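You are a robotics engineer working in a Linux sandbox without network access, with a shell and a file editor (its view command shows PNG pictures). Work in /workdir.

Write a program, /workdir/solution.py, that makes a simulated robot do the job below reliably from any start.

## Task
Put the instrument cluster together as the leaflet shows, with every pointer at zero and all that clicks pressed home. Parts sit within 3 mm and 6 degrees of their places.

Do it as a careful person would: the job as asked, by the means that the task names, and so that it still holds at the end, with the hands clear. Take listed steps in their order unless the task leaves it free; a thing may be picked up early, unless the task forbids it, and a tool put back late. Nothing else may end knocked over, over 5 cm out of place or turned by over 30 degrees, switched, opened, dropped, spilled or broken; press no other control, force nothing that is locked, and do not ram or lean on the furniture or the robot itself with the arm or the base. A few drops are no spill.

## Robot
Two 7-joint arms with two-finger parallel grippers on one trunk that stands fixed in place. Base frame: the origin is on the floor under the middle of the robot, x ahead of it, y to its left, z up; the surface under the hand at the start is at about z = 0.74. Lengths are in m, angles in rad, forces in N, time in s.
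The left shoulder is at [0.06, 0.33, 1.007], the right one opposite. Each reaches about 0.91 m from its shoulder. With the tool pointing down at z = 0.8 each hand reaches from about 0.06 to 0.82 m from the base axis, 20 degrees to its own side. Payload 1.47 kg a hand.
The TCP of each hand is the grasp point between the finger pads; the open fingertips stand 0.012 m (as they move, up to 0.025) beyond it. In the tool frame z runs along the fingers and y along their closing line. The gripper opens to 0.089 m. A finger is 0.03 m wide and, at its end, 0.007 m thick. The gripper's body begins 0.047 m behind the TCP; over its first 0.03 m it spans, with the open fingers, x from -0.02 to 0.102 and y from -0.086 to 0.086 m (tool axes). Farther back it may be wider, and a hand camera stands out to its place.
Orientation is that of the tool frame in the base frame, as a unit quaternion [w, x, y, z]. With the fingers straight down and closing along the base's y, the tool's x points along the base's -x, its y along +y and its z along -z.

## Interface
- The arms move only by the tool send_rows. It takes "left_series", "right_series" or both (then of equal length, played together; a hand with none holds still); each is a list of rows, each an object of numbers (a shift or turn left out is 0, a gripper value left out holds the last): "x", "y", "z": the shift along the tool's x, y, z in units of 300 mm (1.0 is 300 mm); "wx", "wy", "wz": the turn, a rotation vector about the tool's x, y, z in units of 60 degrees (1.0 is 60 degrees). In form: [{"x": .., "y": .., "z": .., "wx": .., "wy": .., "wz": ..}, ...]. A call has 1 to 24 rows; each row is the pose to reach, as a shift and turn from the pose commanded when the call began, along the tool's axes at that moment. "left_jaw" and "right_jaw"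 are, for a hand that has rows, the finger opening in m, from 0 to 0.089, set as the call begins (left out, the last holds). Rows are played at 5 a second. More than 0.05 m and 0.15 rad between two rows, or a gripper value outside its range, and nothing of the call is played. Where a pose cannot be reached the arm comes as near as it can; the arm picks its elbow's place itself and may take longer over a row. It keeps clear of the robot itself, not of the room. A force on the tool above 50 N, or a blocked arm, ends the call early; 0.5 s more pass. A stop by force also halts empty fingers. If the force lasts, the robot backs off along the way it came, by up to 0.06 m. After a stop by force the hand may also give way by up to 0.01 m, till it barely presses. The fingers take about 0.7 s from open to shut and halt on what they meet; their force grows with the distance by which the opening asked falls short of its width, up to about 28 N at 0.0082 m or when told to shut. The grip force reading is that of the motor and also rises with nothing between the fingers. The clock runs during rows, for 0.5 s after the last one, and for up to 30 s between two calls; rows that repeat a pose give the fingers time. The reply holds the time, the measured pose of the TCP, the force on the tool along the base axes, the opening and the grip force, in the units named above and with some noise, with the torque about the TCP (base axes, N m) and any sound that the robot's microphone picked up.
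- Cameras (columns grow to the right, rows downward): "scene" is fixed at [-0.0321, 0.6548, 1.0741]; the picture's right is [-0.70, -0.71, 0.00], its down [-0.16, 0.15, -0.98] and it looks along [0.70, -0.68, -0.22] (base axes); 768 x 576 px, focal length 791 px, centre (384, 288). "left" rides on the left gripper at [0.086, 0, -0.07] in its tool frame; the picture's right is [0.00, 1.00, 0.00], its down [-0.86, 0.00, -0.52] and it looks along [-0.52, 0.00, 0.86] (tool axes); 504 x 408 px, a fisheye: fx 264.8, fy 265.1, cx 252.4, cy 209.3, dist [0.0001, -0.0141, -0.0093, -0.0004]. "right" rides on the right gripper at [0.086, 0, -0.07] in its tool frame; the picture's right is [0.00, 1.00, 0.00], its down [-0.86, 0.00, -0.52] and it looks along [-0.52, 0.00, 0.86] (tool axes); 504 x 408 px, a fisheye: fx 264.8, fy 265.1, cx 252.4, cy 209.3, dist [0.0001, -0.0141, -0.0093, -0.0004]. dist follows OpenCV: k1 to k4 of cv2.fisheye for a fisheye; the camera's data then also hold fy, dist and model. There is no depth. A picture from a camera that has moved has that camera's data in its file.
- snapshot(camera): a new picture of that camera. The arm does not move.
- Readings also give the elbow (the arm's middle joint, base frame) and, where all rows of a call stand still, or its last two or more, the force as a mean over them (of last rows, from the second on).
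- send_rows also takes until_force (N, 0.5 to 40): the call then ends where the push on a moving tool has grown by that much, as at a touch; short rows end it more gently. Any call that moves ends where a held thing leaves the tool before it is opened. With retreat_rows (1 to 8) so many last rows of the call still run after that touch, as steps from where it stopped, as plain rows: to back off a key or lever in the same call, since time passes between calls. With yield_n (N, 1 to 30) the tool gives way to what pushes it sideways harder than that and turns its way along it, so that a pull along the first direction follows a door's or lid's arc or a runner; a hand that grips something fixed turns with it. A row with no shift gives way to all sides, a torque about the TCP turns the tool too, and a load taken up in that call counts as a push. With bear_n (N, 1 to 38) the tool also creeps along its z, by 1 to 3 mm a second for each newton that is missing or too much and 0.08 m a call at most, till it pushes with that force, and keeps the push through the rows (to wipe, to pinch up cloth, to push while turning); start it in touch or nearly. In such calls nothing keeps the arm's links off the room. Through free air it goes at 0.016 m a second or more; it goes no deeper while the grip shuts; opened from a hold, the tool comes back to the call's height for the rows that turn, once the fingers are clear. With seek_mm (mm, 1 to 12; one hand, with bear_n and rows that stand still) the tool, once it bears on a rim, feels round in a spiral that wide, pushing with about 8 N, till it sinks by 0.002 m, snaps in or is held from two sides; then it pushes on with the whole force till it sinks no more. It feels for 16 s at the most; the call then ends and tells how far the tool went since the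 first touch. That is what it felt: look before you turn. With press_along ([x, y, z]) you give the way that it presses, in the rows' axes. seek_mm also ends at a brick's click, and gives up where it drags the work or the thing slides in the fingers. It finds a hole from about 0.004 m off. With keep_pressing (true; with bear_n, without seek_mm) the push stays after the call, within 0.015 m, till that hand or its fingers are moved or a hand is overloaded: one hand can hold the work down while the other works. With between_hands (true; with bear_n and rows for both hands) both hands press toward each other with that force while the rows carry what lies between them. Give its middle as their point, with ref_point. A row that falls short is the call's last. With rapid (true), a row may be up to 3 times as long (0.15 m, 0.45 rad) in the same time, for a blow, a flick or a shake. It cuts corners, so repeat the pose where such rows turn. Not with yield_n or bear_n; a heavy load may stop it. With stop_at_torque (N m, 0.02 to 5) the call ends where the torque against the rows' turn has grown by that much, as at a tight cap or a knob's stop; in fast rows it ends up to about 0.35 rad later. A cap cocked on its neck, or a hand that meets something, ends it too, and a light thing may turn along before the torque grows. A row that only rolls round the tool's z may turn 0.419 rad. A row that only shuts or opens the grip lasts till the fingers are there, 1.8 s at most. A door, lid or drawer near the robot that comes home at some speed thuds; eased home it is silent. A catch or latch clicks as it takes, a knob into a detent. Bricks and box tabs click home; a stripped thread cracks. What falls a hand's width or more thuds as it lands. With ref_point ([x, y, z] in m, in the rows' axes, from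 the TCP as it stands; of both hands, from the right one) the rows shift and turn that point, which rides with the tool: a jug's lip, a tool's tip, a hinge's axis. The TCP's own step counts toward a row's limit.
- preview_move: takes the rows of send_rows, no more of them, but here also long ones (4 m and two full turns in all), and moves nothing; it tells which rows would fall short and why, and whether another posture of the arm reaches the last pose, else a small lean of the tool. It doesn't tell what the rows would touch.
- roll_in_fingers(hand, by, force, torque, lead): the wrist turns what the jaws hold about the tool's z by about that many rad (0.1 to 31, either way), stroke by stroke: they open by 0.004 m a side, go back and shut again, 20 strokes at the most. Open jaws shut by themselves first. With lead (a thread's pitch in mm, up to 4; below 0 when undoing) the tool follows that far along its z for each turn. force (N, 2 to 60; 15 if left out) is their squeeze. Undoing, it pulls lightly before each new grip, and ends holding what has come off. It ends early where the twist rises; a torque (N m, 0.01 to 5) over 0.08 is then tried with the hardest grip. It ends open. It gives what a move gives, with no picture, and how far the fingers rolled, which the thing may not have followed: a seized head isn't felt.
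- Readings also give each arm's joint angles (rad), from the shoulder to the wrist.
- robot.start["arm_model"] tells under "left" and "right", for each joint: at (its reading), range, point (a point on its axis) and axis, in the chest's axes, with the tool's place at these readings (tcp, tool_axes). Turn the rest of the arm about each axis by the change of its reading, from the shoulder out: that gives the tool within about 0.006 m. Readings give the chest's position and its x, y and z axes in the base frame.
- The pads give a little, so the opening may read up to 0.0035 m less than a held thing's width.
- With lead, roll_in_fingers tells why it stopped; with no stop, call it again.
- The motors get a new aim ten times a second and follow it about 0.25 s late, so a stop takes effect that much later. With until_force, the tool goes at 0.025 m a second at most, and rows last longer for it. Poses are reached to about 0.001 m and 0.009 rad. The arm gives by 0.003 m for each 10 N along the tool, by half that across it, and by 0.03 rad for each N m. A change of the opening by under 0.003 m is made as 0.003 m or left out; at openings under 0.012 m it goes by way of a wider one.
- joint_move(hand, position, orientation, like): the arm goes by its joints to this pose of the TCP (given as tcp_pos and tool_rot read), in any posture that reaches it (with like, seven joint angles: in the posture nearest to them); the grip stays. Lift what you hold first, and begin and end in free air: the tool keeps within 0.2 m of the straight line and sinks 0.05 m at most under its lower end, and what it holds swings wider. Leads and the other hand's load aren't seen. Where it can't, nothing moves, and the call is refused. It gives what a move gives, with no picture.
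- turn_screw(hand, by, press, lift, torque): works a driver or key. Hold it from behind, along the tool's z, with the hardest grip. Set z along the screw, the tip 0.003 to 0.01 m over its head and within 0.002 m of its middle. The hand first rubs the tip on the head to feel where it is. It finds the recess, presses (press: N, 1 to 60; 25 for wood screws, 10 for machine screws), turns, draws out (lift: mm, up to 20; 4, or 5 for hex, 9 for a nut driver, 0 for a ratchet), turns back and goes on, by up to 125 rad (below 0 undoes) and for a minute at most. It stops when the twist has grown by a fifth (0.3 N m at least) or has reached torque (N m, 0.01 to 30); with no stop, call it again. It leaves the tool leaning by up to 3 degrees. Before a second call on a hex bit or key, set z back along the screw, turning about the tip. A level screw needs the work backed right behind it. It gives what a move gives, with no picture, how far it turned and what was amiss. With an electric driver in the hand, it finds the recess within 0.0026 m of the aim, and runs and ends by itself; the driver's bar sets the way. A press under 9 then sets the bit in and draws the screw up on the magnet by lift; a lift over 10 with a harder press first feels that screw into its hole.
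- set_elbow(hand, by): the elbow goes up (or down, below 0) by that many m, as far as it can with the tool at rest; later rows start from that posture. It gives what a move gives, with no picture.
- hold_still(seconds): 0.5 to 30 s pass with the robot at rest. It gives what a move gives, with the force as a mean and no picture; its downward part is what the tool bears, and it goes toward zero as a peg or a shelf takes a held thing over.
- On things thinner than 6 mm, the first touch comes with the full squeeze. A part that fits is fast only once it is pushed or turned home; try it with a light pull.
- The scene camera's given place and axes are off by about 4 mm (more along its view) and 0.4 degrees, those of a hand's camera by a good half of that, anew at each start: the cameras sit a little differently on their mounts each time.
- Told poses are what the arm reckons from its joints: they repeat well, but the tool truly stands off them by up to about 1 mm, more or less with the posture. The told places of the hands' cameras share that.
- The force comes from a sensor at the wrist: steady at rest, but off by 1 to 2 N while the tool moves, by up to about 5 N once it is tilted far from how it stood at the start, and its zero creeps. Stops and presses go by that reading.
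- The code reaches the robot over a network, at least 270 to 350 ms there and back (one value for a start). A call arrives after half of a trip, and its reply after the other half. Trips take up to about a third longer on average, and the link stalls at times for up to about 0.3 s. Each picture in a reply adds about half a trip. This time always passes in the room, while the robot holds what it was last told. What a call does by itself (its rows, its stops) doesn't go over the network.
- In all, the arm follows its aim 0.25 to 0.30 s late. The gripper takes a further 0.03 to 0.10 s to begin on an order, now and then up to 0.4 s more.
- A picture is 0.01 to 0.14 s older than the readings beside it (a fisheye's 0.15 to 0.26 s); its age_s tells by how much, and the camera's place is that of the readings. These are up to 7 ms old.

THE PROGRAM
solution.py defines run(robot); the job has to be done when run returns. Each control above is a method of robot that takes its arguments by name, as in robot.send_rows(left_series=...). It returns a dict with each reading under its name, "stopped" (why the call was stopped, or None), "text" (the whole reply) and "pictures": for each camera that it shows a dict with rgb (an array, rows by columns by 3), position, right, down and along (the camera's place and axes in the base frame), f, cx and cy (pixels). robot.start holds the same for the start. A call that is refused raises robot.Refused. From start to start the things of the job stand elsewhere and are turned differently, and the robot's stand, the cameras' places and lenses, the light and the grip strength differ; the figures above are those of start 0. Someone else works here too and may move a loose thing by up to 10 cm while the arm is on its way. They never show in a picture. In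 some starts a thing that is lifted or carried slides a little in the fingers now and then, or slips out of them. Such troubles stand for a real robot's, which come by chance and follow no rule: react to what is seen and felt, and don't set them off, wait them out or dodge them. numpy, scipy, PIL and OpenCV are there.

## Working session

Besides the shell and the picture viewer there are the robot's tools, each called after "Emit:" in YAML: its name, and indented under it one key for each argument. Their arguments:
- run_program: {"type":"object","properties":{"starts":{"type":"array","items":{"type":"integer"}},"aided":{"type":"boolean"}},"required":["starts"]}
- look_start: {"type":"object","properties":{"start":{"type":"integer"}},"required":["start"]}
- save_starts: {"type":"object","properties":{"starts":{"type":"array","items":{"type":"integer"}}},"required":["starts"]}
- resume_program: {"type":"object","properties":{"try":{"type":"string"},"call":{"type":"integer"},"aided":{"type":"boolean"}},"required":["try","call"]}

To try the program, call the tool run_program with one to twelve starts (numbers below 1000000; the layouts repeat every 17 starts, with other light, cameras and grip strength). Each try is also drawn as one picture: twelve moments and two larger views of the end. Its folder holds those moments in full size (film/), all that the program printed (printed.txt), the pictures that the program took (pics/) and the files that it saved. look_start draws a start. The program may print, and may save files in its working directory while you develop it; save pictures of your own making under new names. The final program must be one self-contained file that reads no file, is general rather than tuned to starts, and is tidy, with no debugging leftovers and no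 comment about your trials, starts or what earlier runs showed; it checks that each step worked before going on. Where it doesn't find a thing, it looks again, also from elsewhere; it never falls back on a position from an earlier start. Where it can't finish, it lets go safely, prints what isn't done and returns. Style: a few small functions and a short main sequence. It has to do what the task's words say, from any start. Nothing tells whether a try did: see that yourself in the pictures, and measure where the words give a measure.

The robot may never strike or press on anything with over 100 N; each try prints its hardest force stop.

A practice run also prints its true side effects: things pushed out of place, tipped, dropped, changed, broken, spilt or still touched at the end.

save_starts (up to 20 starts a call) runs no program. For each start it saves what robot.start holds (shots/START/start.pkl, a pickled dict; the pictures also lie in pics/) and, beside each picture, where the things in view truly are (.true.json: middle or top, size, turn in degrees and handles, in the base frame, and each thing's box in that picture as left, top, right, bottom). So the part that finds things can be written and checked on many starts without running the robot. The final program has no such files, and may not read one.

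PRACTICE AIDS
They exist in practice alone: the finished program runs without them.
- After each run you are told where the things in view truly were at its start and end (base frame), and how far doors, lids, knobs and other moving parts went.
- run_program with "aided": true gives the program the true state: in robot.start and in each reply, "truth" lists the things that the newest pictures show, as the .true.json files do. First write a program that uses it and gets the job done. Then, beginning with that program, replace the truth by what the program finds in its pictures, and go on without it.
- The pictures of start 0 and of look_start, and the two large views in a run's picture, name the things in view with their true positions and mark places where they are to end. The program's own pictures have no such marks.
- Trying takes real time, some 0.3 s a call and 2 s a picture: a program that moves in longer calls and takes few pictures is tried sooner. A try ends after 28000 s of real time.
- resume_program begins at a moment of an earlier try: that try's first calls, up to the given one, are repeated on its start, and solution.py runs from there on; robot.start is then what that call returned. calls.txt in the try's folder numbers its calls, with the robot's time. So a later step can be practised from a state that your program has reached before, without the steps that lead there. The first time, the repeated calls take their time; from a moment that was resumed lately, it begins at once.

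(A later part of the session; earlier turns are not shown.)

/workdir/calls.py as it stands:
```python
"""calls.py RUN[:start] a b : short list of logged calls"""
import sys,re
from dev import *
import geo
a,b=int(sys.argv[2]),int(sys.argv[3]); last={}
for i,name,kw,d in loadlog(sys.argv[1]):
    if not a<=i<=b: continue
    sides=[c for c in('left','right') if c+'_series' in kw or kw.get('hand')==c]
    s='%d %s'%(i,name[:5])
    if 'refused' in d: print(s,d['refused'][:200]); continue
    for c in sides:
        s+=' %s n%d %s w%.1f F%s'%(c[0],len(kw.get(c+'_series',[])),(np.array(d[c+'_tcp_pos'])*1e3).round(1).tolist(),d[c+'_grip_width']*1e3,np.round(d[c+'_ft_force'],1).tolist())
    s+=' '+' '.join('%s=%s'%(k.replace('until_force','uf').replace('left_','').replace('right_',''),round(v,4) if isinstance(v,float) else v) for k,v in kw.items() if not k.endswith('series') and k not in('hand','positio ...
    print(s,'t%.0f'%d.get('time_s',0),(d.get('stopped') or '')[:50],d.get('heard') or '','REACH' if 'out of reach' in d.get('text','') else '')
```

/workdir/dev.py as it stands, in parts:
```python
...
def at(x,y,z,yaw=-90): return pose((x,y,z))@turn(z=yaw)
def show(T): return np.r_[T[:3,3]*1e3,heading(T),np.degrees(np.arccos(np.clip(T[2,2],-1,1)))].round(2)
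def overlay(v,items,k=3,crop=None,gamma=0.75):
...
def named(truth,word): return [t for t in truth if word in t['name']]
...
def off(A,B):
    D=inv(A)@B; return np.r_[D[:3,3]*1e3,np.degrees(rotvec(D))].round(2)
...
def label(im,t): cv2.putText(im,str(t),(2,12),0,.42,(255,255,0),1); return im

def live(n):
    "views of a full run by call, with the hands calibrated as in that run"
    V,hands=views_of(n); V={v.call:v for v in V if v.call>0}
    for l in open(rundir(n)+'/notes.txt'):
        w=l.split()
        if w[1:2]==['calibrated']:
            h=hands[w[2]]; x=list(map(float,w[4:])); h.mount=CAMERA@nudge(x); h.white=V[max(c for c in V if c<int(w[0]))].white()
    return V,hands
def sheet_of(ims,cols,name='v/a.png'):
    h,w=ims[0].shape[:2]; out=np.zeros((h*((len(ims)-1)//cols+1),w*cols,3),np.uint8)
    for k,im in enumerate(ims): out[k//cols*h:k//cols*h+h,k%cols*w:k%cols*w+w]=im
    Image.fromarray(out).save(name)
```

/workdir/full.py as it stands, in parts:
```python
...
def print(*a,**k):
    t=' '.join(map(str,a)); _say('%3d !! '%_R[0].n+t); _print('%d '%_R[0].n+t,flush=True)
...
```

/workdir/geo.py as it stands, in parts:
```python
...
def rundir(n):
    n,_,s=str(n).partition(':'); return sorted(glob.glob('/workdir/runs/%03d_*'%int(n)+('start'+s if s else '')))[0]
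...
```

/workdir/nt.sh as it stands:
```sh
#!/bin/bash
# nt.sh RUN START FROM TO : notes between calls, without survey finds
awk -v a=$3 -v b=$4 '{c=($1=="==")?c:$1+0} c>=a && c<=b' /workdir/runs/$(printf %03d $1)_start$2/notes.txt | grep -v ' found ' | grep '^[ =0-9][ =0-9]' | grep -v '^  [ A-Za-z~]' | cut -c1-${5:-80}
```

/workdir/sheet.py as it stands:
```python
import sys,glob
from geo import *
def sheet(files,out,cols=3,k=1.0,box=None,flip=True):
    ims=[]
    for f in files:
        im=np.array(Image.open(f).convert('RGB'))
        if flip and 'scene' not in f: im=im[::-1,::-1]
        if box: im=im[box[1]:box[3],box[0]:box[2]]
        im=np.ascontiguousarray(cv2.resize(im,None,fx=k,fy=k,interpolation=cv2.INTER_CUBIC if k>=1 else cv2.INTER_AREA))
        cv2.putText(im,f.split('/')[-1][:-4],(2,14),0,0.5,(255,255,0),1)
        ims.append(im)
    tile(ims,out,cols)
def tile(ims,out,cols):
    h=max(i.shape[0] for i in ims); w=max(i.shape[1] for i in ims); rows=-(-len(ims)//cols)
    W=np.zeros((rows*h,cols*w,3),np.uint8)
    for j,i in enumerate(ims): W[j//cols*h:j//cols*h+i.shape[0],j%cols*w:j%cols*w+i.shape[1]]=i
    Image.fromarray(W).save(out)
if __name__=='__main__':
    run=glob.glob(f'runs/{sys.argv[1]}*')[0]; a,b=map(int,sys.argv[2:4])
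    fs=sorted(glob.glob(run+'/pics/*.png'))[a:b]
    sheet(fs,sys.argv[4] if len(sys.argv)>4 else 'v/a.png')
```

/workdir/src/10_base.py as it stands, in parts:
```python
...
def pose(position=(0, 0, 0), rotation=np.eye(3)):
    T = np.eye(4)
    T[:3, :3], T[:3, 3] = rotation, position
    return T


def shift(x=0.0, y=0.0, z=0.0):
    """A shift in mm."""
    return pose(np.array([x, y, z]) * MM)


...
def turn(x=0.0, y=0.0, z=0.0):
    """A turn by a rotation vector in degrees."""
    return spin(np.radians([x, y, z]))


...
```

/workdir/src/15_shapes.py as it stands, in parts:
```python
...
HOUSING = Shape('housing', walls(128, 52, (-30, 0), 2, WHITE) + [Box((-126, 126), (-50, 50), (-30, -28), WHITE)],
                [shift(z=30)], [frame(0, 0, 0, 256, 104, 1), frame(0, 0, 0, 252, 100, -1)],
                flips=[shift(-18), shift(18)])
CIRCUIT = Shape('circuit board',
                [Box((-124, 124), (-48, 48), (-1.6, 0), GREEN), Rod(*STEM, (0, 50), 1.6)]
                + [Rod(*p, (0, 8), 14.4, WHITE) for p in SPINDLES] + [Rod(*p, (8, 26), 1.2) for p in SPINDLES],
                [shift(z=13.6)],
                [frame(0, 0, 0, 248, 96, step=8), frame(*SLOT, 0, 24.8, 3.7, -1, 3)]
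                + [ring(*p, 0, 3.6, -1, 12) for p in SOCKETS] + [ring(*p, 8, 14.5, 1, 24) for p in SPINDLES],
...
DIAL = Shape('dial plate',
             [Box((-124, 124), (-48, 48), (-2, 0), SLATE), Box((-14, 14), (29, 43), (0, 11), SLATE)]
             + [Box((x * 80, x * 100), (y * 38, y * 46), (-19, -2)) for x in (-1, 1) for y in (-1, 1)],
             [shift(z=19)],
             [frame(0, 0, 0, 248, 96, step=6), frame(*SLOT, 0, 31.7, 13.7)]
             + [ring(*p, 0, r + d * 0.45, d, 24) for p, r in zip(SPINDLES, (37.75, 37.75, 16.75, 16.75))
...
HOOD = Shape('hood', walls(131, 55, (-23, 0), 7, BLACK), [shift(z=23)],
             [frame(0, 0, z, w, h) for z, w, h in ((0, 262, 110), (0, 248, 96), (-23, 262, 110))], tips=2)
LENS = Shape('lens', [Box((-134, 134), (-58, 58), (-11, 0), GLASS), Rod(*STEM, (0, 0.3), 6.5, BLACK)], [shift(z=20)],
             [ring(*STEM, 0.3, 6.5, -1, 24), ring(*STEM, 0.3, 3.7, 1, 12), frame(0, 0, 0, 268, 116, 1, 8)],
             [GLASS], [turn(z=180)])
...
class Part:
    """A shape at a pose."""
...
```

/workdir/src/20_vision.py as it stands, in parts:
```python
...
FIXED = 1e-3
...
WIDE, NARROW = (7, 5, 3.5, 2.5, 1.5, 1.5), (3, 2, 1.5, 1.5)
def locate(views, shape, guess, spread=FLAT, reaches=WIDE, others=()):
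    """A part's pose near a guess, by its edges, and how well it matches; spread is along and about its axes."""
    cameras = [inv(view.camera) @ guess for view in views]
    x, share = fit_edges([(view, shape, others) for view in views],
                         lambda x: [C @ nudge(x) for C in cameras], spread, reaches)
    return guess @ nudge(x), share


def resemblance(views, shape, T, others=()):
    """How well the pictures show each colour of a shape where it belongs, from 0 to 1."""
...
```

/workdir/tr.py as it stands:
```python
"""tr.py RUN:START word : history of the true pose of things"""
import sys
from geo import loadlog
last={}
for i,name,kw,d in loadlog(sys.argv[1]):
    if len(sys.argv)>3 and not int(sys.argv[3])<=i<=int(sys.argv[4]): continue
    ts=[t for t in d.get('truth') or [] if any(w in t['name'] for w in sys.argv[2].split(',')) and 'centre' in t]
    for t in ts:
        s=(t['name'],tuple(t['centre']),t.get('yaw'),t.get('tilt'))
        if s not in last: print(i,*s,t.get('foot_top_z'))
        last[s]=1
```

```bash
cd /workdir && ./nt.sh 25 1 0 112 110; for s in 5 10 14; do ./nt.sh 25 $s 0 20 110; done; python3 calls.py 25:1 318 328
```

```text
== camera check (call 0, cpu 1)
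  9 calibrated left 0.92 -1.3 1.7 -1.4 -0.1 -0.3 0
 14 calibrated right 0.94 -2.3 -2.3 2.1 -0.2 0.2 -0.2
== circuit board (call 29, cpu 74)
 29 plan right 1.25 657.6 -27.6 786.8 179.6 179.6
 35 remeasure housing 0.56 -1.2 -0.2 0.3 0 0 0
 35 plan right 1.25 657.6 -27.6 786.8 179.6 179.6
 39 inspect circuit board 0.79 653.2 18 759.6 -90.1 0.6
 39 plan right 1.25 659.2 -30.3 786 179.9 179.4
 41 still circuit board 0.69 0.2 0.9 0.4 0 0 0
 48 in hand circuit board 0.82 0.3 0 0 0.2 -0.1 0.1
 50 in hand circuit board 0.89 0 -0.1 0 0 0.1 0
 52 in hand circuit board 0.87 0 0.1 0 0 0.1 0.1
 55 over  22.69 0.1 0.3 22.4 0.1 -0.4 0
 56 in hand circuit board 0.75 0 0 -0.1 0 0.1 0
 59 over  20.34 0.4 -0.2 20.4 -0.1 0.1 0
 60 in hand circuit board 0.93 0 0 0 0 -0.1 0
 63 over  21.91 -0.2 -0.4 22 0 0.1 0.1
 64 in hand circuit board 0.78 0 0 0 0 0.1 0
 67 over  21.02 -0.3 0.8 21.2 -0.1 0.2 0
 68 in hand circuit board 0.80 0 0 0 0 -0.1 0
 71 over  20.59 0.3 -0.1 20.4 0 -0.2 -0.2
 72 in hand circuit board 0.90 -0.1 0 0 0 0.4 0
 75 over  22.29 -0.8 -0.2 22.3 -0.1 0 -0.1
 76 in hand circuit board 0.86 0 0 0 0 -0.1 0
 79 over  0.13 1.7 0.4 0.4 0 0.3 0.2
 82 lies circuit board 0.90 1.5 0.2 0.8 0 0.4 0.3
== dial plate (call 82, cpu 76)
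 82 plan left 1.25 727.1 354.1 790.8 -89.4 177.5
 89 remeasure housing 0.88 -0.9 -1 -1.2 0 0 -0.1
 89 plan left 1.25 727.1 354.1 790.8 -89.4 177.5
 93 inspect dial plate 0.87 725.5 318.6 761.2 0.4 2.4
 93 plan left 1.25 726.4 354.4 789.2 -89.6 177.6
 95 still dial plate 0.88 0.5 -0.3 -0.2 0 0 -0.1
102 in hand dial plate 0.88 0.2 -0.1 -0.1 -0.1 -0.2 -0.3
104 in hand dial plate 0.85 -0.1 0.1 -0.1 0.1 0.2 0
106 in hand dial plate 0.88 0.1 0 0 0 -0.1 0
109 over  -0.19 0.3 -0.2 -0.1 -0.2 0.1 0
112 lies dial plate 0.68 -0.2 -0.2 -0.1 -0.1 0 -0.1
== pointer (call 112, cpu 77)
112 plan left 1.25 502.4 220.2 782.4 -45.2 180
== camera check (call 0, cpu 1)
  9 calibrated left 0.90 3.4 2.3 -2.8 0 -0.3 -0.2
 14 calibrated right 0.94 -0.5 1.9 2.7 0.2 0 -0.1
== camera check (call 0, cpu 1)
  9 calibrated left 0.97 -1.8 0.8 -2.4 0 0.3 -0.1
 14 calibrated right 0.97 0.8 0.3 3.9 0.2 0.3 0
== camera check (call 0, cpu 1)
  9 calibrated left 0.95 0.3 -1.9 -1.5 -0.2 -0.1 -0.1
 14 calibrated right 0.98 -0.4 0.5 5.4 -0.2 0 -0.2
318 send_ r n18 [393.7, -500.2, 945.2] w0.0 F[-0.2, 0.0, -0.3]  t592   
319 send_ l n24 [463.8, 59.2, 879.7] w59.8 F[0.1, 0.4, 0.1] jaw=0.06 t598   
320 send_ l n4 [467.0, 41.0, 829.9] w59.8 F[-0.1, 0.4, 0.0] jaw=0.06 t599   
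321 snaps camera=left t0   
322 send_ l n3 [467.2, 120.7, 830.1] w59.8 F[0.2, 0.2, -0.1] jaw=0.06 t601   
323 snaps camera=left t0   
324 send_ l n4 [418.1, 86.5, 817.0] w18.0 F[-0.3, 0.7, -1.2] jaw=0.018 t604 stopped in row 4 (left hand): the force on the too  
325 send_ l n3 [418.4, 86.6, 875.8] w18.0 F[-0.1, 0.5, 0.2]  t606   
326 joint l n0 [404.3, 79.2, 875.5] w18.0 F[0.0, 0.5, -0.2]  t607   
327 send_ l n3 [404.1, 79.4, 800.3] w18.0 F[0.0, 0.2, 0.3] jaw=0.018 t608   
328 snaps camera=left t0   
```

```bash
cd /workdir && cat > t33.py <<'E'
from dev import *
V,hands=live('25:1')
H=at(.503,.02,.778)
ims=[]
for c in (33,35):
    v=V[c]
    T,sh=locate([v],HOUSING,H,(2,2,1,FIXED,FIXED,1)); print(c,sh,off(H,T))
    ims.append(label(overlay(v,[(HOUSING,T)],k=1.5),c))
T,sh=locate([V[33],V[35]],HOUSING,H,(2,2,1,FIXED,FIXED,1)); print(sh,off(H,T))
for c in (12,14): 
    T,sh=locate([V[c]],HOUSING,H,(2,2,1,FIXED,FIXED,1)); print(c,sh,off(H,T))
sheet_of(ims,2)
E
OMP_NUM_THREADS=1 python3 t33.py
```

```text
33 0.867579908675799 [ 1.02  1.37  0.51  0.    0.   -0.42]
35 0.8406779661016949 [-0.02  0.43 -0.66 -0.    0.   -0.25]
0.560546875 [-0.05  0.49 -0.7  -0.   -0.   -0.24]
12 0.9338235294117647 [ 0.84  0.65 -1.09 -0.   -0.   -0.34]
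14 0.9181494661921709 [ 0.75  0.44 -0.43 -0.    0.   -0.14]
```

View /workdir/v/a.png

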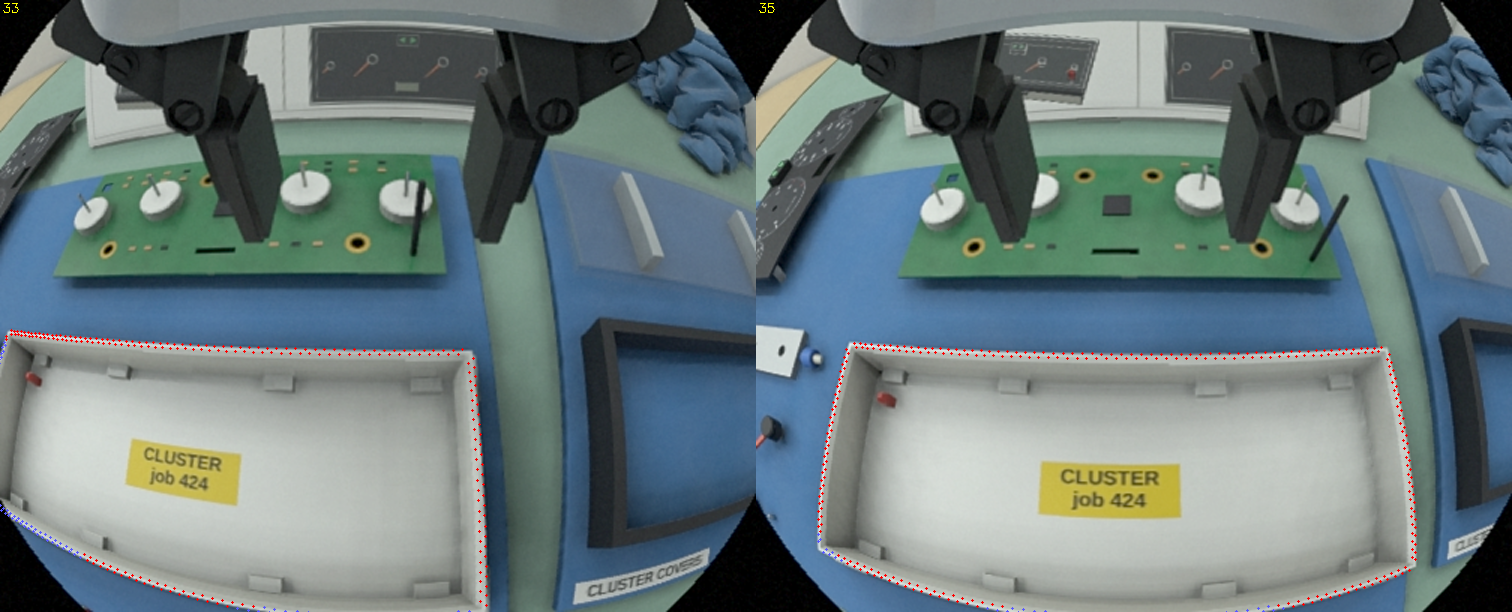

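```bash
cd /workdir && cat > t34.py <<'E'
from dev import *
for run in ('25:1','25:5','25:10','25:14','24:0','24:3','24:7'):
    V,hands=live(run)
    for l in open(rundir(run)+'/notes.txt'):
        w=l.split()
        if w[1:3]==['in','hand'] and w[3] in('circuit','dial','hood'):
            v=V[int(w[0])]; shape={'circuit':CIRCUIT,'dial':DIAL,'hood':HOOD}[w[3]]
            t=[t for t in named(v.truth,w[3]) if 'lamp' not in t['name']]; h=named(v.truth,'housing')
            if not t or not h: continue
            t=t[0]
            if np.linalg.norm(np.subtract(t['centre'],h[0]['centre'])[:2])>.01 or t['tilt']: continue
            P=pose((*t['centre'][:2],t['foot_top_z'][1]))@turn(z=t['yaw'])@shift(z=-{'circuit':50,'dial':11,'hood':0}[w[3]]); H=at(*h[0]['centre'][:2],.778)
            P1,s1=locate([v],shape,P,(3,3,3,1,1,1))
            H1,s2=locate([v],HOUSING,H,(2,2,.5,FIXED,FIXED,1),WIDE,[Part(shape,P1)])
            print(run,w[0],w[3],'%.2f %.2f'%(s1,s2),'true',off(H,P)[:3].round(0),'error',(off(H1,P1)-off(H,P))[[0,1,2,5]].round(1))
E
OMP_NUM_THREADS=1 python3 t34.py
```

```text
25:1 50 circuit 0.89 0.78 true [-2. -1. 28.] error [ 0.9 -0.1 -1.1  0.2]
25:1 52 circuit 0.88 0.64 true [-2. -1. 10.] error [ 1.  -0.1 -1.2  0.3]
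25:1 60 circuit 0.93 0.76 true [-1. -1. -0.] error [ 1.1  0.4 -0.9  0.3]
25:1 64 circuit 0.79 0.77 true [-2. -2.  2.] error [ 1.6  1.1 -1.3  0.2]
25:1 68 circuit 0.80 0.81 true [-1.  0.  1.] error [ 0.9  0.1 -1.2  0.2]
25:1 76 circuit 0.86 0.80 true [-1.  0.  3.] error [ 0.4 -0.7 -2.   0. ]
25:1 106 dial 0.89 0.84 true [-2.  0. 41.] error [-0.   0.8 -2.5  0. ]
25:1 264 hood 0.85 0.98 true [-4. -1. 71.] error [-0.8  1.2 -1.8 -0.3]
25:1 266 hood 0.97 0.84 true [-2. -1. 35.] error [-1.   0.9 -1.5  0.1]
25:5 50 circuit 0.82 0.79 true [-1.  0. 29.] error [ 0.1 -0.2 -1.  -0.1]
25:5 52 circuit 0.91 0.69 true [ 0.  0. 10.] error [ 0.   0.1 -1.3 -0.2]
25:5 84 dial 0.81 0.98 true [-1.  0. 48.] error [-0.1  0.2 -0.8 -0.1]
25:5 86 dial 0.80 0.93 true [ 0.  1. 41.] error [-0.7 -0.5 -1.3 -0.1]
25:5 265 hood 0.91 0.71 true [ 0.  0. 34.] error [-0.   0.8 -1.9 -0.1]
25:10 80 dial 0.98 0.00 true [-2.  2. 49.] error [ 0.6  0.1 -2.6  0.4]
25:10 82 dial 0.98 0.00 true [-2.  1. 44.] error [ 0.9  0.1 -3.   0.4]
25:10 124 dial 0.86 0.97 true [ 1.  0. 70.] error [ 0.6  0.8 -0.9  0. ]
25:10 126 dial 0.86 0.92 true [-1. -1. 47.] error [ 1.1  1.  -1.8  0. ]
25:10 128 dial 0.82 0.95 true [ 0.  0. 41.] error [ 0.9  0.6 -1.1  0. ]
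25:14 50 circuit 0.86 0.88 true [-1.  1. 28.] error [ 0.4 -0.6 -0.8 -0.1]
25:14 52 circuit 0.90 0.91 true [-1.  0. 11.] error [ 0.8  0.  -0.6 -0.1]
25:14 56 circuit 0.87 0.93 true [-1.  1. -0.] error [ 0.1 -0.5 -0.9 -0.1]
25:14 84 dial 0.86 0.90 true [ 0.  1. 46.] error [ 0.   0.1 -0.9  0.1]
25:14 86 dial 0.86 0.87 true [ 0.  1. 41.] error [-0.   0.4 -1.   0.1]
24:0 50 circuit 0.87 0.89 true [ 0.  0. 29.] error [ 0.6 -0.1 -1.2 -0.1]
24:0 52 circuit 0.88 0.68 true [-1.  0. 11.] error [ 1.2 -0.3 -0.3 -0.1]
24:0 56 circuit 0.77 0.88 true [-1.  0.  1.] error [ 0.6 -0.  -0.7  0.1]
24:0 84 dial 0.89 0.63 true [ 0.  0. 47.] error [ 0.2  0.3 -0.5 -0.1]
24:0 86 dial 0.89 0.57 true [-2.  0. 39.] error [0.8 0.4 0.1 0.1]
24:0 236 hood 0.89 0.93 true [ 1.  1. 66.] error [ 0.8 -0.7 -0.3 -0.1]
24:0 238 hood 0.97 0.81 true [ 1.  0. 33.] error [ 0.3 -1.   0.  -0.2]
24:3 50 circuit 0.83 0.76 true [-1.  1. 29.] error [ 1.2 -0.8 -1.2  0. ]
24:3 52 circuit 0.87 0.81 true [-1.  1. 10.] error [-0.3  0.3 -1.5 -0. ]
24:3 83 dial 0.90 0.99 true [ 0.  1. 49.] error [ 0.4 -0.  -1.4 -0. ]
24:3 85 dial 0.88 0.81 true [ 0.  0. 41.] error [-0.1  0.1 -1.5 -0.1]
24:7 50 circuit 0.80 0.89 true [ 0.  0. 28.] error [ 0.1  0.1 -1.5  0.2]
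24:7 52 circuit 0.84 0.90 true [ 0.  0. 11.] error [-0.  -0.  -1.6  0.2]
24:7 80 dial 0.94 0.67 true [ 0.  1. 48.] error [ 1.9  0.1 -2.5 -0.3]
24:7 82 dial 0.97 0.55 true [ 0.  0. 40.] error [ 0.2 -0.2 -1.9 -0. ]
24:7 248 hood 0.85 0.97 true [ 0.  1. 68.] error [-0.7  0.3 -1.2 -0.3]
24:7 250 hood 1.00 0.89 true [ 1.  0. 34.] error [-0.8  0.3 -2.  -0.4]
```

```bash
cd /workdir && cat > t35.py <<'E'
from dev import *
ims=[]
for run in ('25:5','25:10'):
    V,hands=live(run)
    for l in open(rundir(run)+'/notes.txt'):
        w=l.split()
        if w[1:4]==['in','hand','button']:
            v=V[int(w[0])]
            im=(255*(v.rgb/255)**.7).astype(np.uint8)
            ims.append(cv2.resize(im[140:408,120:388],None,fx=2.8,fy=2.8,interpolation=cv2.INTER_CUBIC))
sheet_of(ims,2)
E
OMP_NUM_THREADS=1 python3 t35.py; ./nt.sh 25 10 330 424 100
```

```text
357 remeasure hood 0.81 -0.2 0.4 1.7 0 0 0.1
362 remeasure hood 0.99 0.5 -0.8 -1.9 0 0 -0.2
366 inspect lens 0.41 708.3 -232.8 765.7 94.4 0
371 carry 1.3 0.62 708.1 -245.6 767.9 -87.4 0
372 carry 0.8 1.58 708.2 -245.7 767.5 -87.4 0
373 carry 0.5 3.11 708.7 -245.6 767.6 -87.6 0
374 carry 0.6 4.50 708.8 -246.1 782.1 -87.6 0
375 carry 0.8 4.27 708.5 -245.6 823.3 -87.6 0
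376 carry 0.5 4.02 682.4 -193.1 823.2 -88 0
377 carry 0.4 4.56 656.6 -140.5 822.8 -88.5 0
378 carry 0.7 5.19 631.4 -87.7 823.3 -88.9 0
379 carry 0.7 5.91 605.5 -36.1 823.2 -89.1 0
380 carry 0.9 5.13 579 17.3 823 -89.8 0
381 carry 0.8 5.20 552.9 69.1 823.3 -89.7 0
382 carry 1.0 4.77 552.7 69 816.2 -89.8 0
383 carry 1.0 5.08 553.4 69.2 812.2 -89.8 0
384 lens down 0.00 0.4 -0.2 6.3 0 0 0
== catches of the lens (call 388, cpu 170)
393 top  0.98 552.8 69.2 823.4 0.2 180
== button (call 396, cpu 170)
396 plan left 8.19 446.8 365.3 773.3 180 168
404 inspect button 0.73 451.4 366.6 754.8 0 0
404 plan left 4.80 443.4 367.1 770.3 0 180
407 still button 0.68 1.3 -1.3 0 0 0 0
412 plan left 1.34 517.6 -33.3 832.2 -89.9 180
414 in hand button 0.45 -1 -0.1 -0.1 0 0 0
414 remeasure dial plate 0.72 -2.1 -0.3 1.1 0 0 0.2
417 over  3.35 -0.2 0.2 3.3 -0.2 0.1 0
424 !! The cluster is put together.
424 !! cpu 171
```

View /workdir/v/a.png

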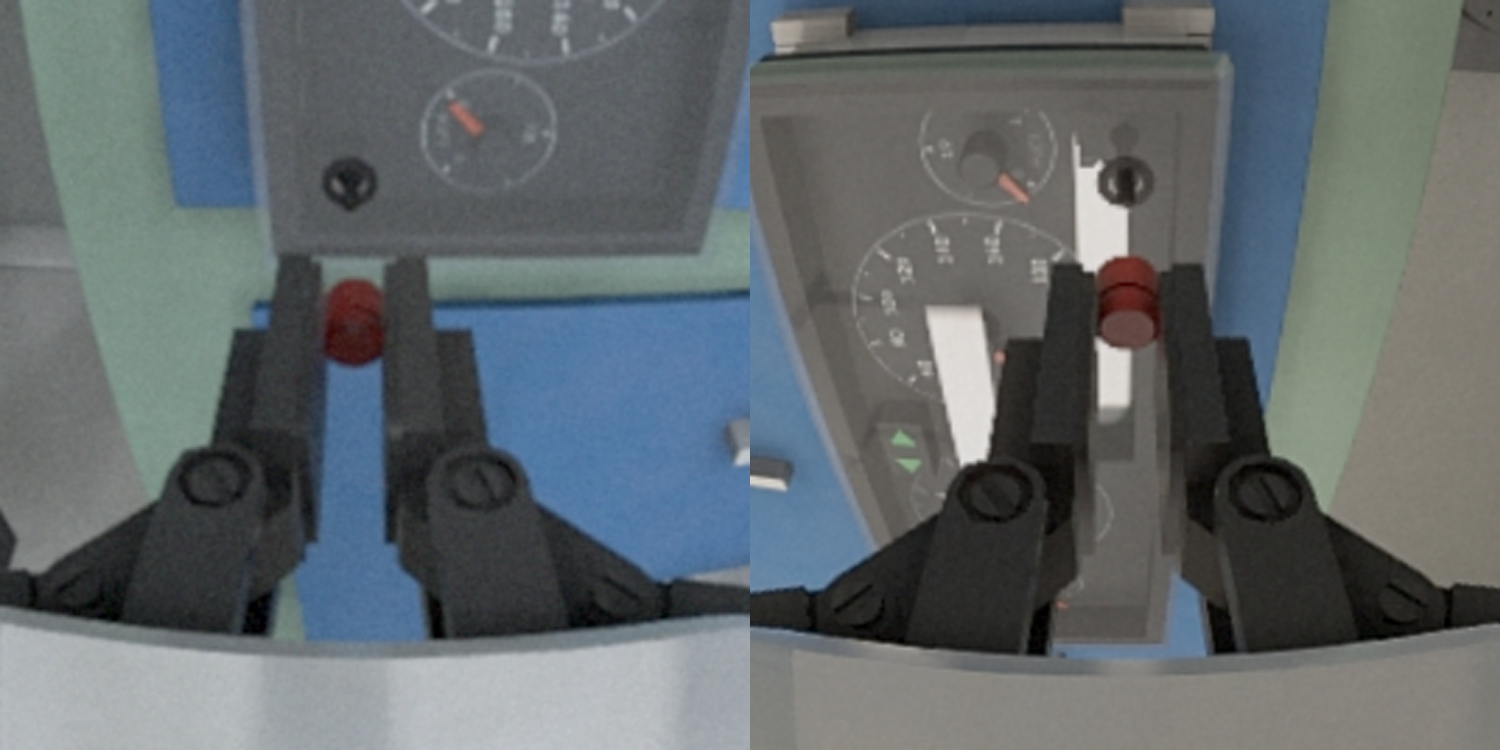

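```bash
cd /workdir && python3 calls.py 25:5 329 351; python3 tr.py 25:5 button 326 351;  python3 calls.py 25:10 414 424; python3 tr.py 25:10 button 412 424; python3 calls.py 25:10 362 395 | cut -c1-200; python3 tr.py 25:10 lens 360 400
```

```text
329 snaps camera=left t0   
330 send_ l n6 [417.1, -89.7, 843.6] w10.7 F[0.1, 0.0, 0.3] uf=4 t648   
331 send_ l n2 [418.5, -89.6, 841.0] w10.7 F[-0.1, 0.2, 0.2] uf=4 t649   
332 send_ l n8 [418.3, -89.2, 836.5] w10.7 F[0.1, 0.7, 1.2] uf=2.0 t651 stopped in row 5 (left hand): the force on the too  
333 send_ l n2 [416.9, -89.6, 840.2] w10.7 F[0.0, -0.1, 0.1] uf=4 t652   
334 send_ l n2 [417.8, -89.2, 838.5] w10.7 F[-0.1, 0.0, 0.2] uf=4 t653   
335 send_ l n7 [418.0, -88.8, 836.4] w10.7 F[0.0, -0.1, 0.3] uf=2.0 t655 stopped in row 3 (left hand): the force on the too  
336 send_ l n2 [417.3, -90.6, 841.0] w10.7 F[0.0, 0.0, 0.2] uf=4 t656   
337 send_ l n3 [417.1, -89.7, 837.8] w10.7 F[0.1, 0.1, 0.2] uf=4 t658   
338 send_ l n6 [417.8, -89.0, 835.9] w10.7 F[0.2, 0.1, 0.0] uf=2.0 t659 stopped in row 3 (left hand): the force on the too  
339 send_ l n2 [417.0, -90.3, 841.3] w10.7 F[0.0, -0.1, 0.1] uf=4 t660   
340 send_ l n3 [417.7, -88.9, 837.2] w10.7 F[0.0, 0.0, 0.4] uf=4 t662   
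341 send_ l n6 [417.8, -88.9, 836.4] w10.7 F[0.1, -0.1, 0.2] uf=2.0 t663 stopped in row 3 (left hand): the force on the too  
342 send_ l n2 [417.1, -90.3, 840.5] w10.7 F[-0.1, -0.1, 0.2] uf=4 t664   
343 send_ l n2 [418.0, -90.0, 838.2] w10.7 F[0.0, 0.0, 0.2] uf=4 t666   
344 send_ l n6 [417.4, -89.2, 834.0] w10.7 F[0.0, 0.6, 0.3] uf=2.0 t667 stopped in row 4 (left hand): the force on the too  
345 send_ l n12 [416.8, -88.6, 831.9] w10.7 F[-0.4, 0.8, 1.2] uf=15 t670 stopped in row 11 (left hand): the force on the to snap 
346 send_ l n2 [417.3, -89.0, 831.9] w10.7 F[-0.5, 2.0, 0.9]  t672   
347 send_ l n2 [417.6, -90.0, 831.8] w15.5 F[0.0, -0.1, 0.2] jaw=0.0157 t673   
348 send_ l n3 [417.3, -89.8, 856.5] w15.5 F[0.0, 0.0, 0.1]  t675   
349 send_ l n2 [417.5, -89.6, 875.3] w15.5 F[0.0, 0.0, 0.1]  t676   
350 send_ r n2 [395.2, -500.7, 944.2] w0.0 F[0.5, -0.7, -1.1]  t677   
351 send_ l n18 [395.0, 500.4, 944.2] w15.5 F[-0.2, -0.8, 0.6]  t682   
326 red trip button (0.385, 0.287, 0.775) 158.0 1 [0.768, 0.782]
327 red trip button (0.406, 0.057, 0.85) -37.0 1 [0.844, 0.857]
328 red trip button (0.42, -0.09, 0.843) 68.0 1 [0.837, 0.85]
329 red trip button (0.42, -0.09, 0.844) 68.0 1 [0.837, 0.85]
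330 red trip button (0.417, -0.09, 0.819) 68.0 1 [0.812, 0.826]
331 red trip button (0.418, -0.09, 0.816) 68.0 1 [0.81, 0.823]
332 red trip button (0.418, -0.089, 0.812) 68.0 1 [0.805, 0.819]
333 red trip button (0.417, -0.09, 0.816) 68.0 1 [0.809, 0.822]
334 red trip button (0.418, -0.089, 0.814) 68.0 1 [0.807, 0.821]
336 red trip button (0.417, -0.091, 0.816) 68.0 1 [0.81, 0.823]
337 red trip button (0.417, -0.09, 0.813) 68.0 1 [0.807, 0.82]
339 red trip button (0.417, -0.09, 0.817) 68.0 1 [0.81, 0.823]
340 red trip button (0.418, -0.089, 0.813) 68.0 1 [0.806, 0.819]
343 red trip button (0.418, -0.09, 0.814) 68.0 1 [0.807, 0.82]
344 red trip button (0.418, -0.089, 0.809) 68.0 1 [0.803, 0.816]
345 red trip button (0.417, -0.089, 0.807) 68.0 1 [0.801, 0.814]
347 red trip button (0.417, -0.089, 0.807) 68.0 0 [0.801, 0.814]
414 snaps camera=left t0   
415 send_ l n6 [516.9, -31.8, 845.8] w11.2 F[-0.4, 0.4, 0.7] uf=4 t861   
416 send_ l n3 [517.5, -32.8, 842.8] w11.2 F[-0.1, 0.4, 0.7] uf=4 t862   
417 send_ l n8 [517.8, -32.1, 836.5] w11.2 F[-0.3, 0.7, 0.8] uf=2.0 t864 stopped in row 6 (left hand): the force on the too  
418 send_ l n12 [516.8, -30.7, 832.0] w11.2 F[-0.2, 1.4, 1.6] uf=15 t868 stopped in row 12 (left hand): the force on the to snap 
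419 send_ l n2 [517.2, -31.8, 832.0] w11.2 F[-1.7, 4.3, 2.1]  t869   
420 send_ l n2 [517.2, -31.8, 832.1] w15.8 F[-0.5, 0.7, 0.6] jaw=0.0162 t871   
421 send_ l n3 [517.2, -32.7, 856.3] w15.8 F[-0.6, 0.3, 0.7]  t872   
422 send_ l n2 [517.6, -32.8, 875.1] w15.8 F[-0.4, 0.7, 0.7]  t874   
423 send_ r n2 [393.7, -499.2, 946.9] w0.0 F[-0.1, 0.4, -0.7]  t875   
424 send_ l n18 [393.7, 500.0, 944.4] w15.8 F[-0.9, 0.7, 0.2]  t879   
412 red trip button (0.452, 0.365, 0.767) 124.0 0 [0.76, 0.773]
413 red trip button (0.517, -0.041, 0.842) 34.0 0 [0.836, 0.849]
414 red trip button (0.517, -0.04, 0.842) 34.0 0 [0.836, 0.849]
415 red trip button (0.516, -0.039, 0.821) 34.0 0 [0.815, 0.828]
416 red trip button (0.516, -0.04, 0.818) 34.0 0 [0.811, 0.824]
417 red trip button (0.516, -0.039, 0.812) 34.0 0 [0.805, 0.818]
418 red trip button (0.516, -0.038, 0.807) 34.0 1 [0.801, 0.814]
419 red trip button (0.516, -0.039, 0.807) 34.0 0 [0.801, 0.814]
420 red trip button (0.516, -0.039, 0.807) 35.0 0 [0.801, 0.814]
362 snaps camera=right t0   
363 send_ r n12 [638.9, -238.9, 858.5] w59.8 F[0.4, 0.0, -0.6] jaw=0.06 t732   
364 snaps camera=right t0   
365 send_ r n4 [644.7, -320.4, 859.2] w59.8 F[0.3, 0.4, -0.7] jaw=0.06 t734   
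366 snaps camera=right t0   
367 send_ r n10 [784.3, -380.2, 817.5] w24.1 F[0.1, 0.3, -0.6] jaw=0.024 t739   
368 send_ l n22 [623.6, -104.8, 811.4] w23.8 F[-1.2, 0.8, 0.1] jaw=0.024 t745   
369 send_ l n8 [624.1, -103.7, 780.0] w23.8 F[-1.0, 0.9, 0.5] r n8 [785.1, -381.9, 787.5] w23.8 F[0.3, 0.3, -0.3] uf=4 t747   
370 send_ l n9 [635.2, -102.3, 781.0] w23.8 F[-0.9, 0.9, 0.4] r n9 [773.8, -381.6, 787.9] w24.1 F[0.4, 0.1, -0.5] uf=4 t750   
371 send_ l n17 [635.7, -106.0, 781.3] w23.8 F[-1.0, 0.9, 0.4] r n17 [772.6, -378.0, 788.0] w24.1 F[0.4, 0.2, -0.6] uf=2 t752 stopped in row 8 (left hand): the force on the too  
372 send_ l n2 [635.9, -106.5, 781.2] w23.8 F[-1.1, 1.7, 0.4] r n2 [772.5, -377.6, 787.1] w24.1 F[1.0, -0.8, -0.2]  t754   
373 send_ l n3 [637.1, -106.5, 780.8] w24.1 F[-1.6, 3.4, 0.4] r n3 [772.3, -377.5, 787.9] w24.1 F[1.3, -2.1, -0.9]  t755   
374 send_ l n7 [637.2, -106.9, 795.0] w24.1 F[-2.2, 4.7, -0.5] r n7 [772.7, -378.0, 802.6] w24.1 F[1.5, -3.5, -0.9]  t757   
375 send_ l n7 [636.8, -106.3, 836.5] w24.1 F[-2.3, 4.6, -0.2] r n7 [772.4, -377.8, 843.6] w24.1 F[1.6, -3.0, -1.0]  t760   
376 send_ l n6 [611.9, -53.5, 836.5] w24.1 F[-2.1, 4.0, -0.6] r n6 [745.1, -325.5, 843.3] w24.1 F[1.5, -3.2, -0.8]  t762   
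377 send_ l n6 [587.1, -0.5, 836.3] w24.1 F[-2.2, 4.6, -0.4] r n6 [718.3, -273.2, 842.8] w24.1 F[1.6, -3.7, -0.8]  t764   
378 send_ l n6 [562.8, 53.1, 836.8] w24.1 F[-2.5, 5.3, -0.4] r n6 [692.2, -221.2, 843.3] w24.1 F[1.7, -4.2, -1.1]  t766   
379 send_ l n6 [537.4, 105.0, 836.0] w24.1 F[-2.7, 5.9, -0.5] r n6 [666.0, -169.8, 843.8] w24.5 F[2.1, -4.9, -0.8]  t768   
380 send_ l n6 [512.4, 159.4, 836.4] w24.1 F[-2.3, 5.2, -0.3] r n6 [638.0, -117.3, 843.0] w24.1 F[1.6, -4.3, -0.9]  t770   
381 send_ l n6 [486.4, 211.0, 837.3] w24.1 F[-2.3, 5.4, -0.4] r n6 [611.9, -65.3, 842.8] w24.1 F[1.7, -4.2, -1.0]  t772   
382 send_ l n4 [486.2, 211.2, 829.2] w24.1 F[-2.3, 4.9, -0.3] r n4 [611.7, -65.6, 836.7] w24.1 F[1.6, -3.8, -0.9]  t774   
383 send_ l n4 [486.9, 211.4, 825.5] w24.1 F[-2.3, 5.2, -0.2] r n4 [612.3, -65.6, 832.4] w24.1 F[1.8, -4.1, -0.9]  t775   
384 send_ l n12 [486.1, 210.8, 817.9] w24.1 F[-2.0, 3.3, 0.0] r n12 [611.5, -65.8, 824.4] w24.5 F[1.1, -1.5, -1.0] uf=2 t778 stopped in row 8 (left hand): the force on the too  
385 send_ l n4 [479.6, 216.6, 819.5] w23.8 F[-1.2, 1.0, 0.0] r n4 [618.5, -71.4, 827.0] w23.8 F[0.2, 0.2, -0.5] uf=6 t779   
386 send_ l n24 [485.7, 208.2, 820.0] w23.8 F[-3.2, 2.9, 2.6] r n24 [612.9, -69.7, 825.8] w23.8 F[0.0, 0.4, -0.5] uf=8 t785   
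387 send_ l n12 [485.5, 211.2, 819.6] w23.8 F[-1.1, 1.0, 0.2] r n12 [612.9, -66.4, 826.3] w23.8 F[0.3, 0.3, -0.3] uf=8 t788   
388 send_ l n14 [477.3, 218.4, 874.1] w23.8 F[-1.0, 1.0, 0.4] r n14 [620.3, -72.2, 881.7] w23.8 F[0.0, 0.2, -0.5]  t792   
389 send_ l n12 [393.3, 499.8, 944.3] w23.8 F[-0.8, 0.4, -0.1]  t795   
390 send_ r n9 [552.6, 68.8, 838.9] w0.0 F[0.6, 0.3, -0.5] jaw=0.0 t798   
391 send_ r n2 [552.7, 69.1, 835.8] w0.0 F[0.4, 0.1, -0.5] uf=4 t800   
392 send_ r n3 [552.7, 69.0, 832.3] w0.0 F[0.3, 0.2, -0.6] uf=4 t801   
393 send_ r n8 [553.3, 69.2, 824.4] w0.0 F[0.5, 0.4, 0.0] uf=2.0 t803 stopped in row 6 (right hand): the force on the to  
394 send_ r n16 [552.2, 68.1, 822.0] w0.0 F[-0.2, -0.3, 1.4] uf=22 t807 stopped in row 15 (right hand): the force on the t snap, snap 
395 send_ r n2 [553.6, 69.4, 822.1] w0.0 F[-0.7, -1.2, 1.8]  t808   
360 clear cluster lens (0.71, -0.246, 0.763) -86.0 0 [0.757, 0.768]
370 clear cluster lens (0.71, -0.245, 0.763) -88.0 0 [0.757, 0.768]
371 clear cluster lens (0.709, -0.245, 0.763) -88.0 0 [0.757, 0.768]
372 clear cluster lens (0.709, -0.246, 0.763) -88.0 0 [0.757, 0.768]
373 clear cluster lens (0.71, -0.246, 0.763) -88.0 0 [0.757, 0.769]
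374 clear cluster lens (0.71, -0.246, 0.778) -88.0 1 [0.77, 0.786]
375 clear cluster lens (0.71, -0.246, 0.819) -88.0 1 [0.81, 0.827]
376 clear cluster lens (0.684, -0.193, 0.819) -89.0 1 [0.81, 0.827]
377 clear cluster lens (0.658, -0.141, 0.819) -89.0 2 [0.81, 0.827]
378 clear cluster lens (0.632, -0.088, 0.819) -89.0 2 [0.81, 0.829]
379 clear cluster lens (0.607, -0.037, 0.819) -90.0 3 [0.809, 0.829]
380 clear cluster lens (0.58, 0.017, 0.819) -90.0 3 [0.809, 0.829]
381 clear cluster lens (0.554, 0.068, 0.82) -90.0 3 [0.809, 0.83]
382 clear cluster lens (0.554, 0.068, 0.813) -90.0 3 [0.801, 0.824]
383 clear cluster lens (0.555, 0.068, 0.808) -90.0 3 [0.797, 0.82]
384 clear cluster lens (0.554, 0.068, 0.801) -90.0 0 [0.794, 0.807]
385 clear cluster lens (0.553, 0.069, 0.794) -90.0 0 [0.789, 0.8]
387 clear cluster lens (0.553, 0.07, 0.794) -90.0 0 [0.789, 0.8]
394 clear cluster lens (0.553, 0.07, 0.792) -90.0 0 [0.786, 0.798]
```

```bash
cd /workdir && grep -h "found lens\|inspect lens" runs/02[345]_start*/notes.txt; cat > t36.py <<'E'
from dev import *
V,hands=live('25:10')
T=at(.710,-.246,.768,-86)
ims=[]
for c in (364,366):
    v=V[c]
    ims.append(label(overlay(v,[(LENS,T)],k=1.5),c))
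vs=[V[364],V[366]]
for G in (T,T@turn(z=180),at(.7083,-.2328,.7657,94.4),at(.7083,-.2328,.7657,-85.6)):
    P,s=locate(vs,LENS,G,(6,6,2,FIXED,FIXED,4),(10,*WIDE)); print(show(P),s,resemblance(vs,LENS,P))
sheet_of(ims,2)
E
OMP_NUM_THREADS=1 python3 t36.py
```

```text
 29 found lens 0.68 633.7 -424 767.4 -96.4 0
291 inspect lens 0.51 633.9 -423.4 768.8 -96.1 0
291 found lens 0.52 633.9 -423.4 768.9 -96.1 0
 29 found lens 0.61 594.2 -313.5 767 -86.1 0
264 found lens 0.61 594 -313.4 766.6 -86.2 0
363 inspect lens 0.49 594.1 -313.8 767.8 -86.2 0
381 found lens 0.56 594.2 -313.4 766.4 -86.1 0
386 inspect lens 0.47 594.8 -313.3 768.4 -85.9 0
 29 found lens 0.60 593.3 -403.9 766.4 -80.6 0
261 inspect lens 0.54 592.7 -404.2 767 -80.8 0
 29 found lens 0.67 633.8 -424.7 767.3 -96.3 0
258 inspect lens 0.52 634.2 -425.2 767 -96.8 0
280 found lens 0.67 633.6 -424 767.4 -96.2 0
293 inspect lens 0.56 633.1 -424.6 767.7 -96.2 0
 29 found lens 0.66 749.2 -373.7 765.7 -84.3 0
166 found lens 0.65 749.2 -373.8 765.6 -84.2 0
 29 found lens 0.62 594.1 -313.6 766.4 -86.1 0
260 inspect lens 0.58 593.8 -313.9 766.5 -86.3 0
281 found lens 0.60 593.8 -313.6 766.2 -86.2 0
294 inspect lens 0.52 593.5 -313.7 767.4 -86.1 0
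 29 found lens 0.59 593.3 -404.3 765.9 -80.5 0
270 inspect lens 0.56 592.4 -404.4 766.2 -80.7 0
292 found lens 0.58 593.2 -404.2 765.8 -80.6 0
305 inspect lens 0.58 592.3 -404.1 766.7 -80.6 0
 29 found lens 0.58 651.1 -323 770.8 -97 0
286 inspect lens 0.56 651.4 -318.7 768.3 -96.7 0
353 found lens 0.49 708.7 -234.6 767.1 -85.9 0
366 inspect lens 0.41 708.3 -232.8 765.7 94.4 0
366 found lens 0.58 708.5 -245.9 767.5 -85.3 0
 29 found lens 0.67 749 -373.6 765.7 -84.3 0
237 found lens 0.67 749.1 -373.6 765.7 -84.2 0
265 found lens 0.64 748.8 -373.5 766.8 -84.1 0
 29 found lens 0.62 617.5 -307.9 765.8 -89.1 0
285 inspect lens 0.58 616.9 -308.2 766.8 -89.2 0
[ 708.33 -245.73  767.44  -85.3     0.  ] 0.5251141552511416 0.6202416562297757
[ 709.19 -246.04  765.59   94.33    0.  ] 0.47368421052631576 0.43672803410311056
[ 708.14 -232.49  765.61   94.4     0.  ] 0.40331491712707185 0.42984824808105504
[ 708.43 -236.44  765.76  -85.61    0.  ] 0.3761467889908257 0.4590161472588754
```

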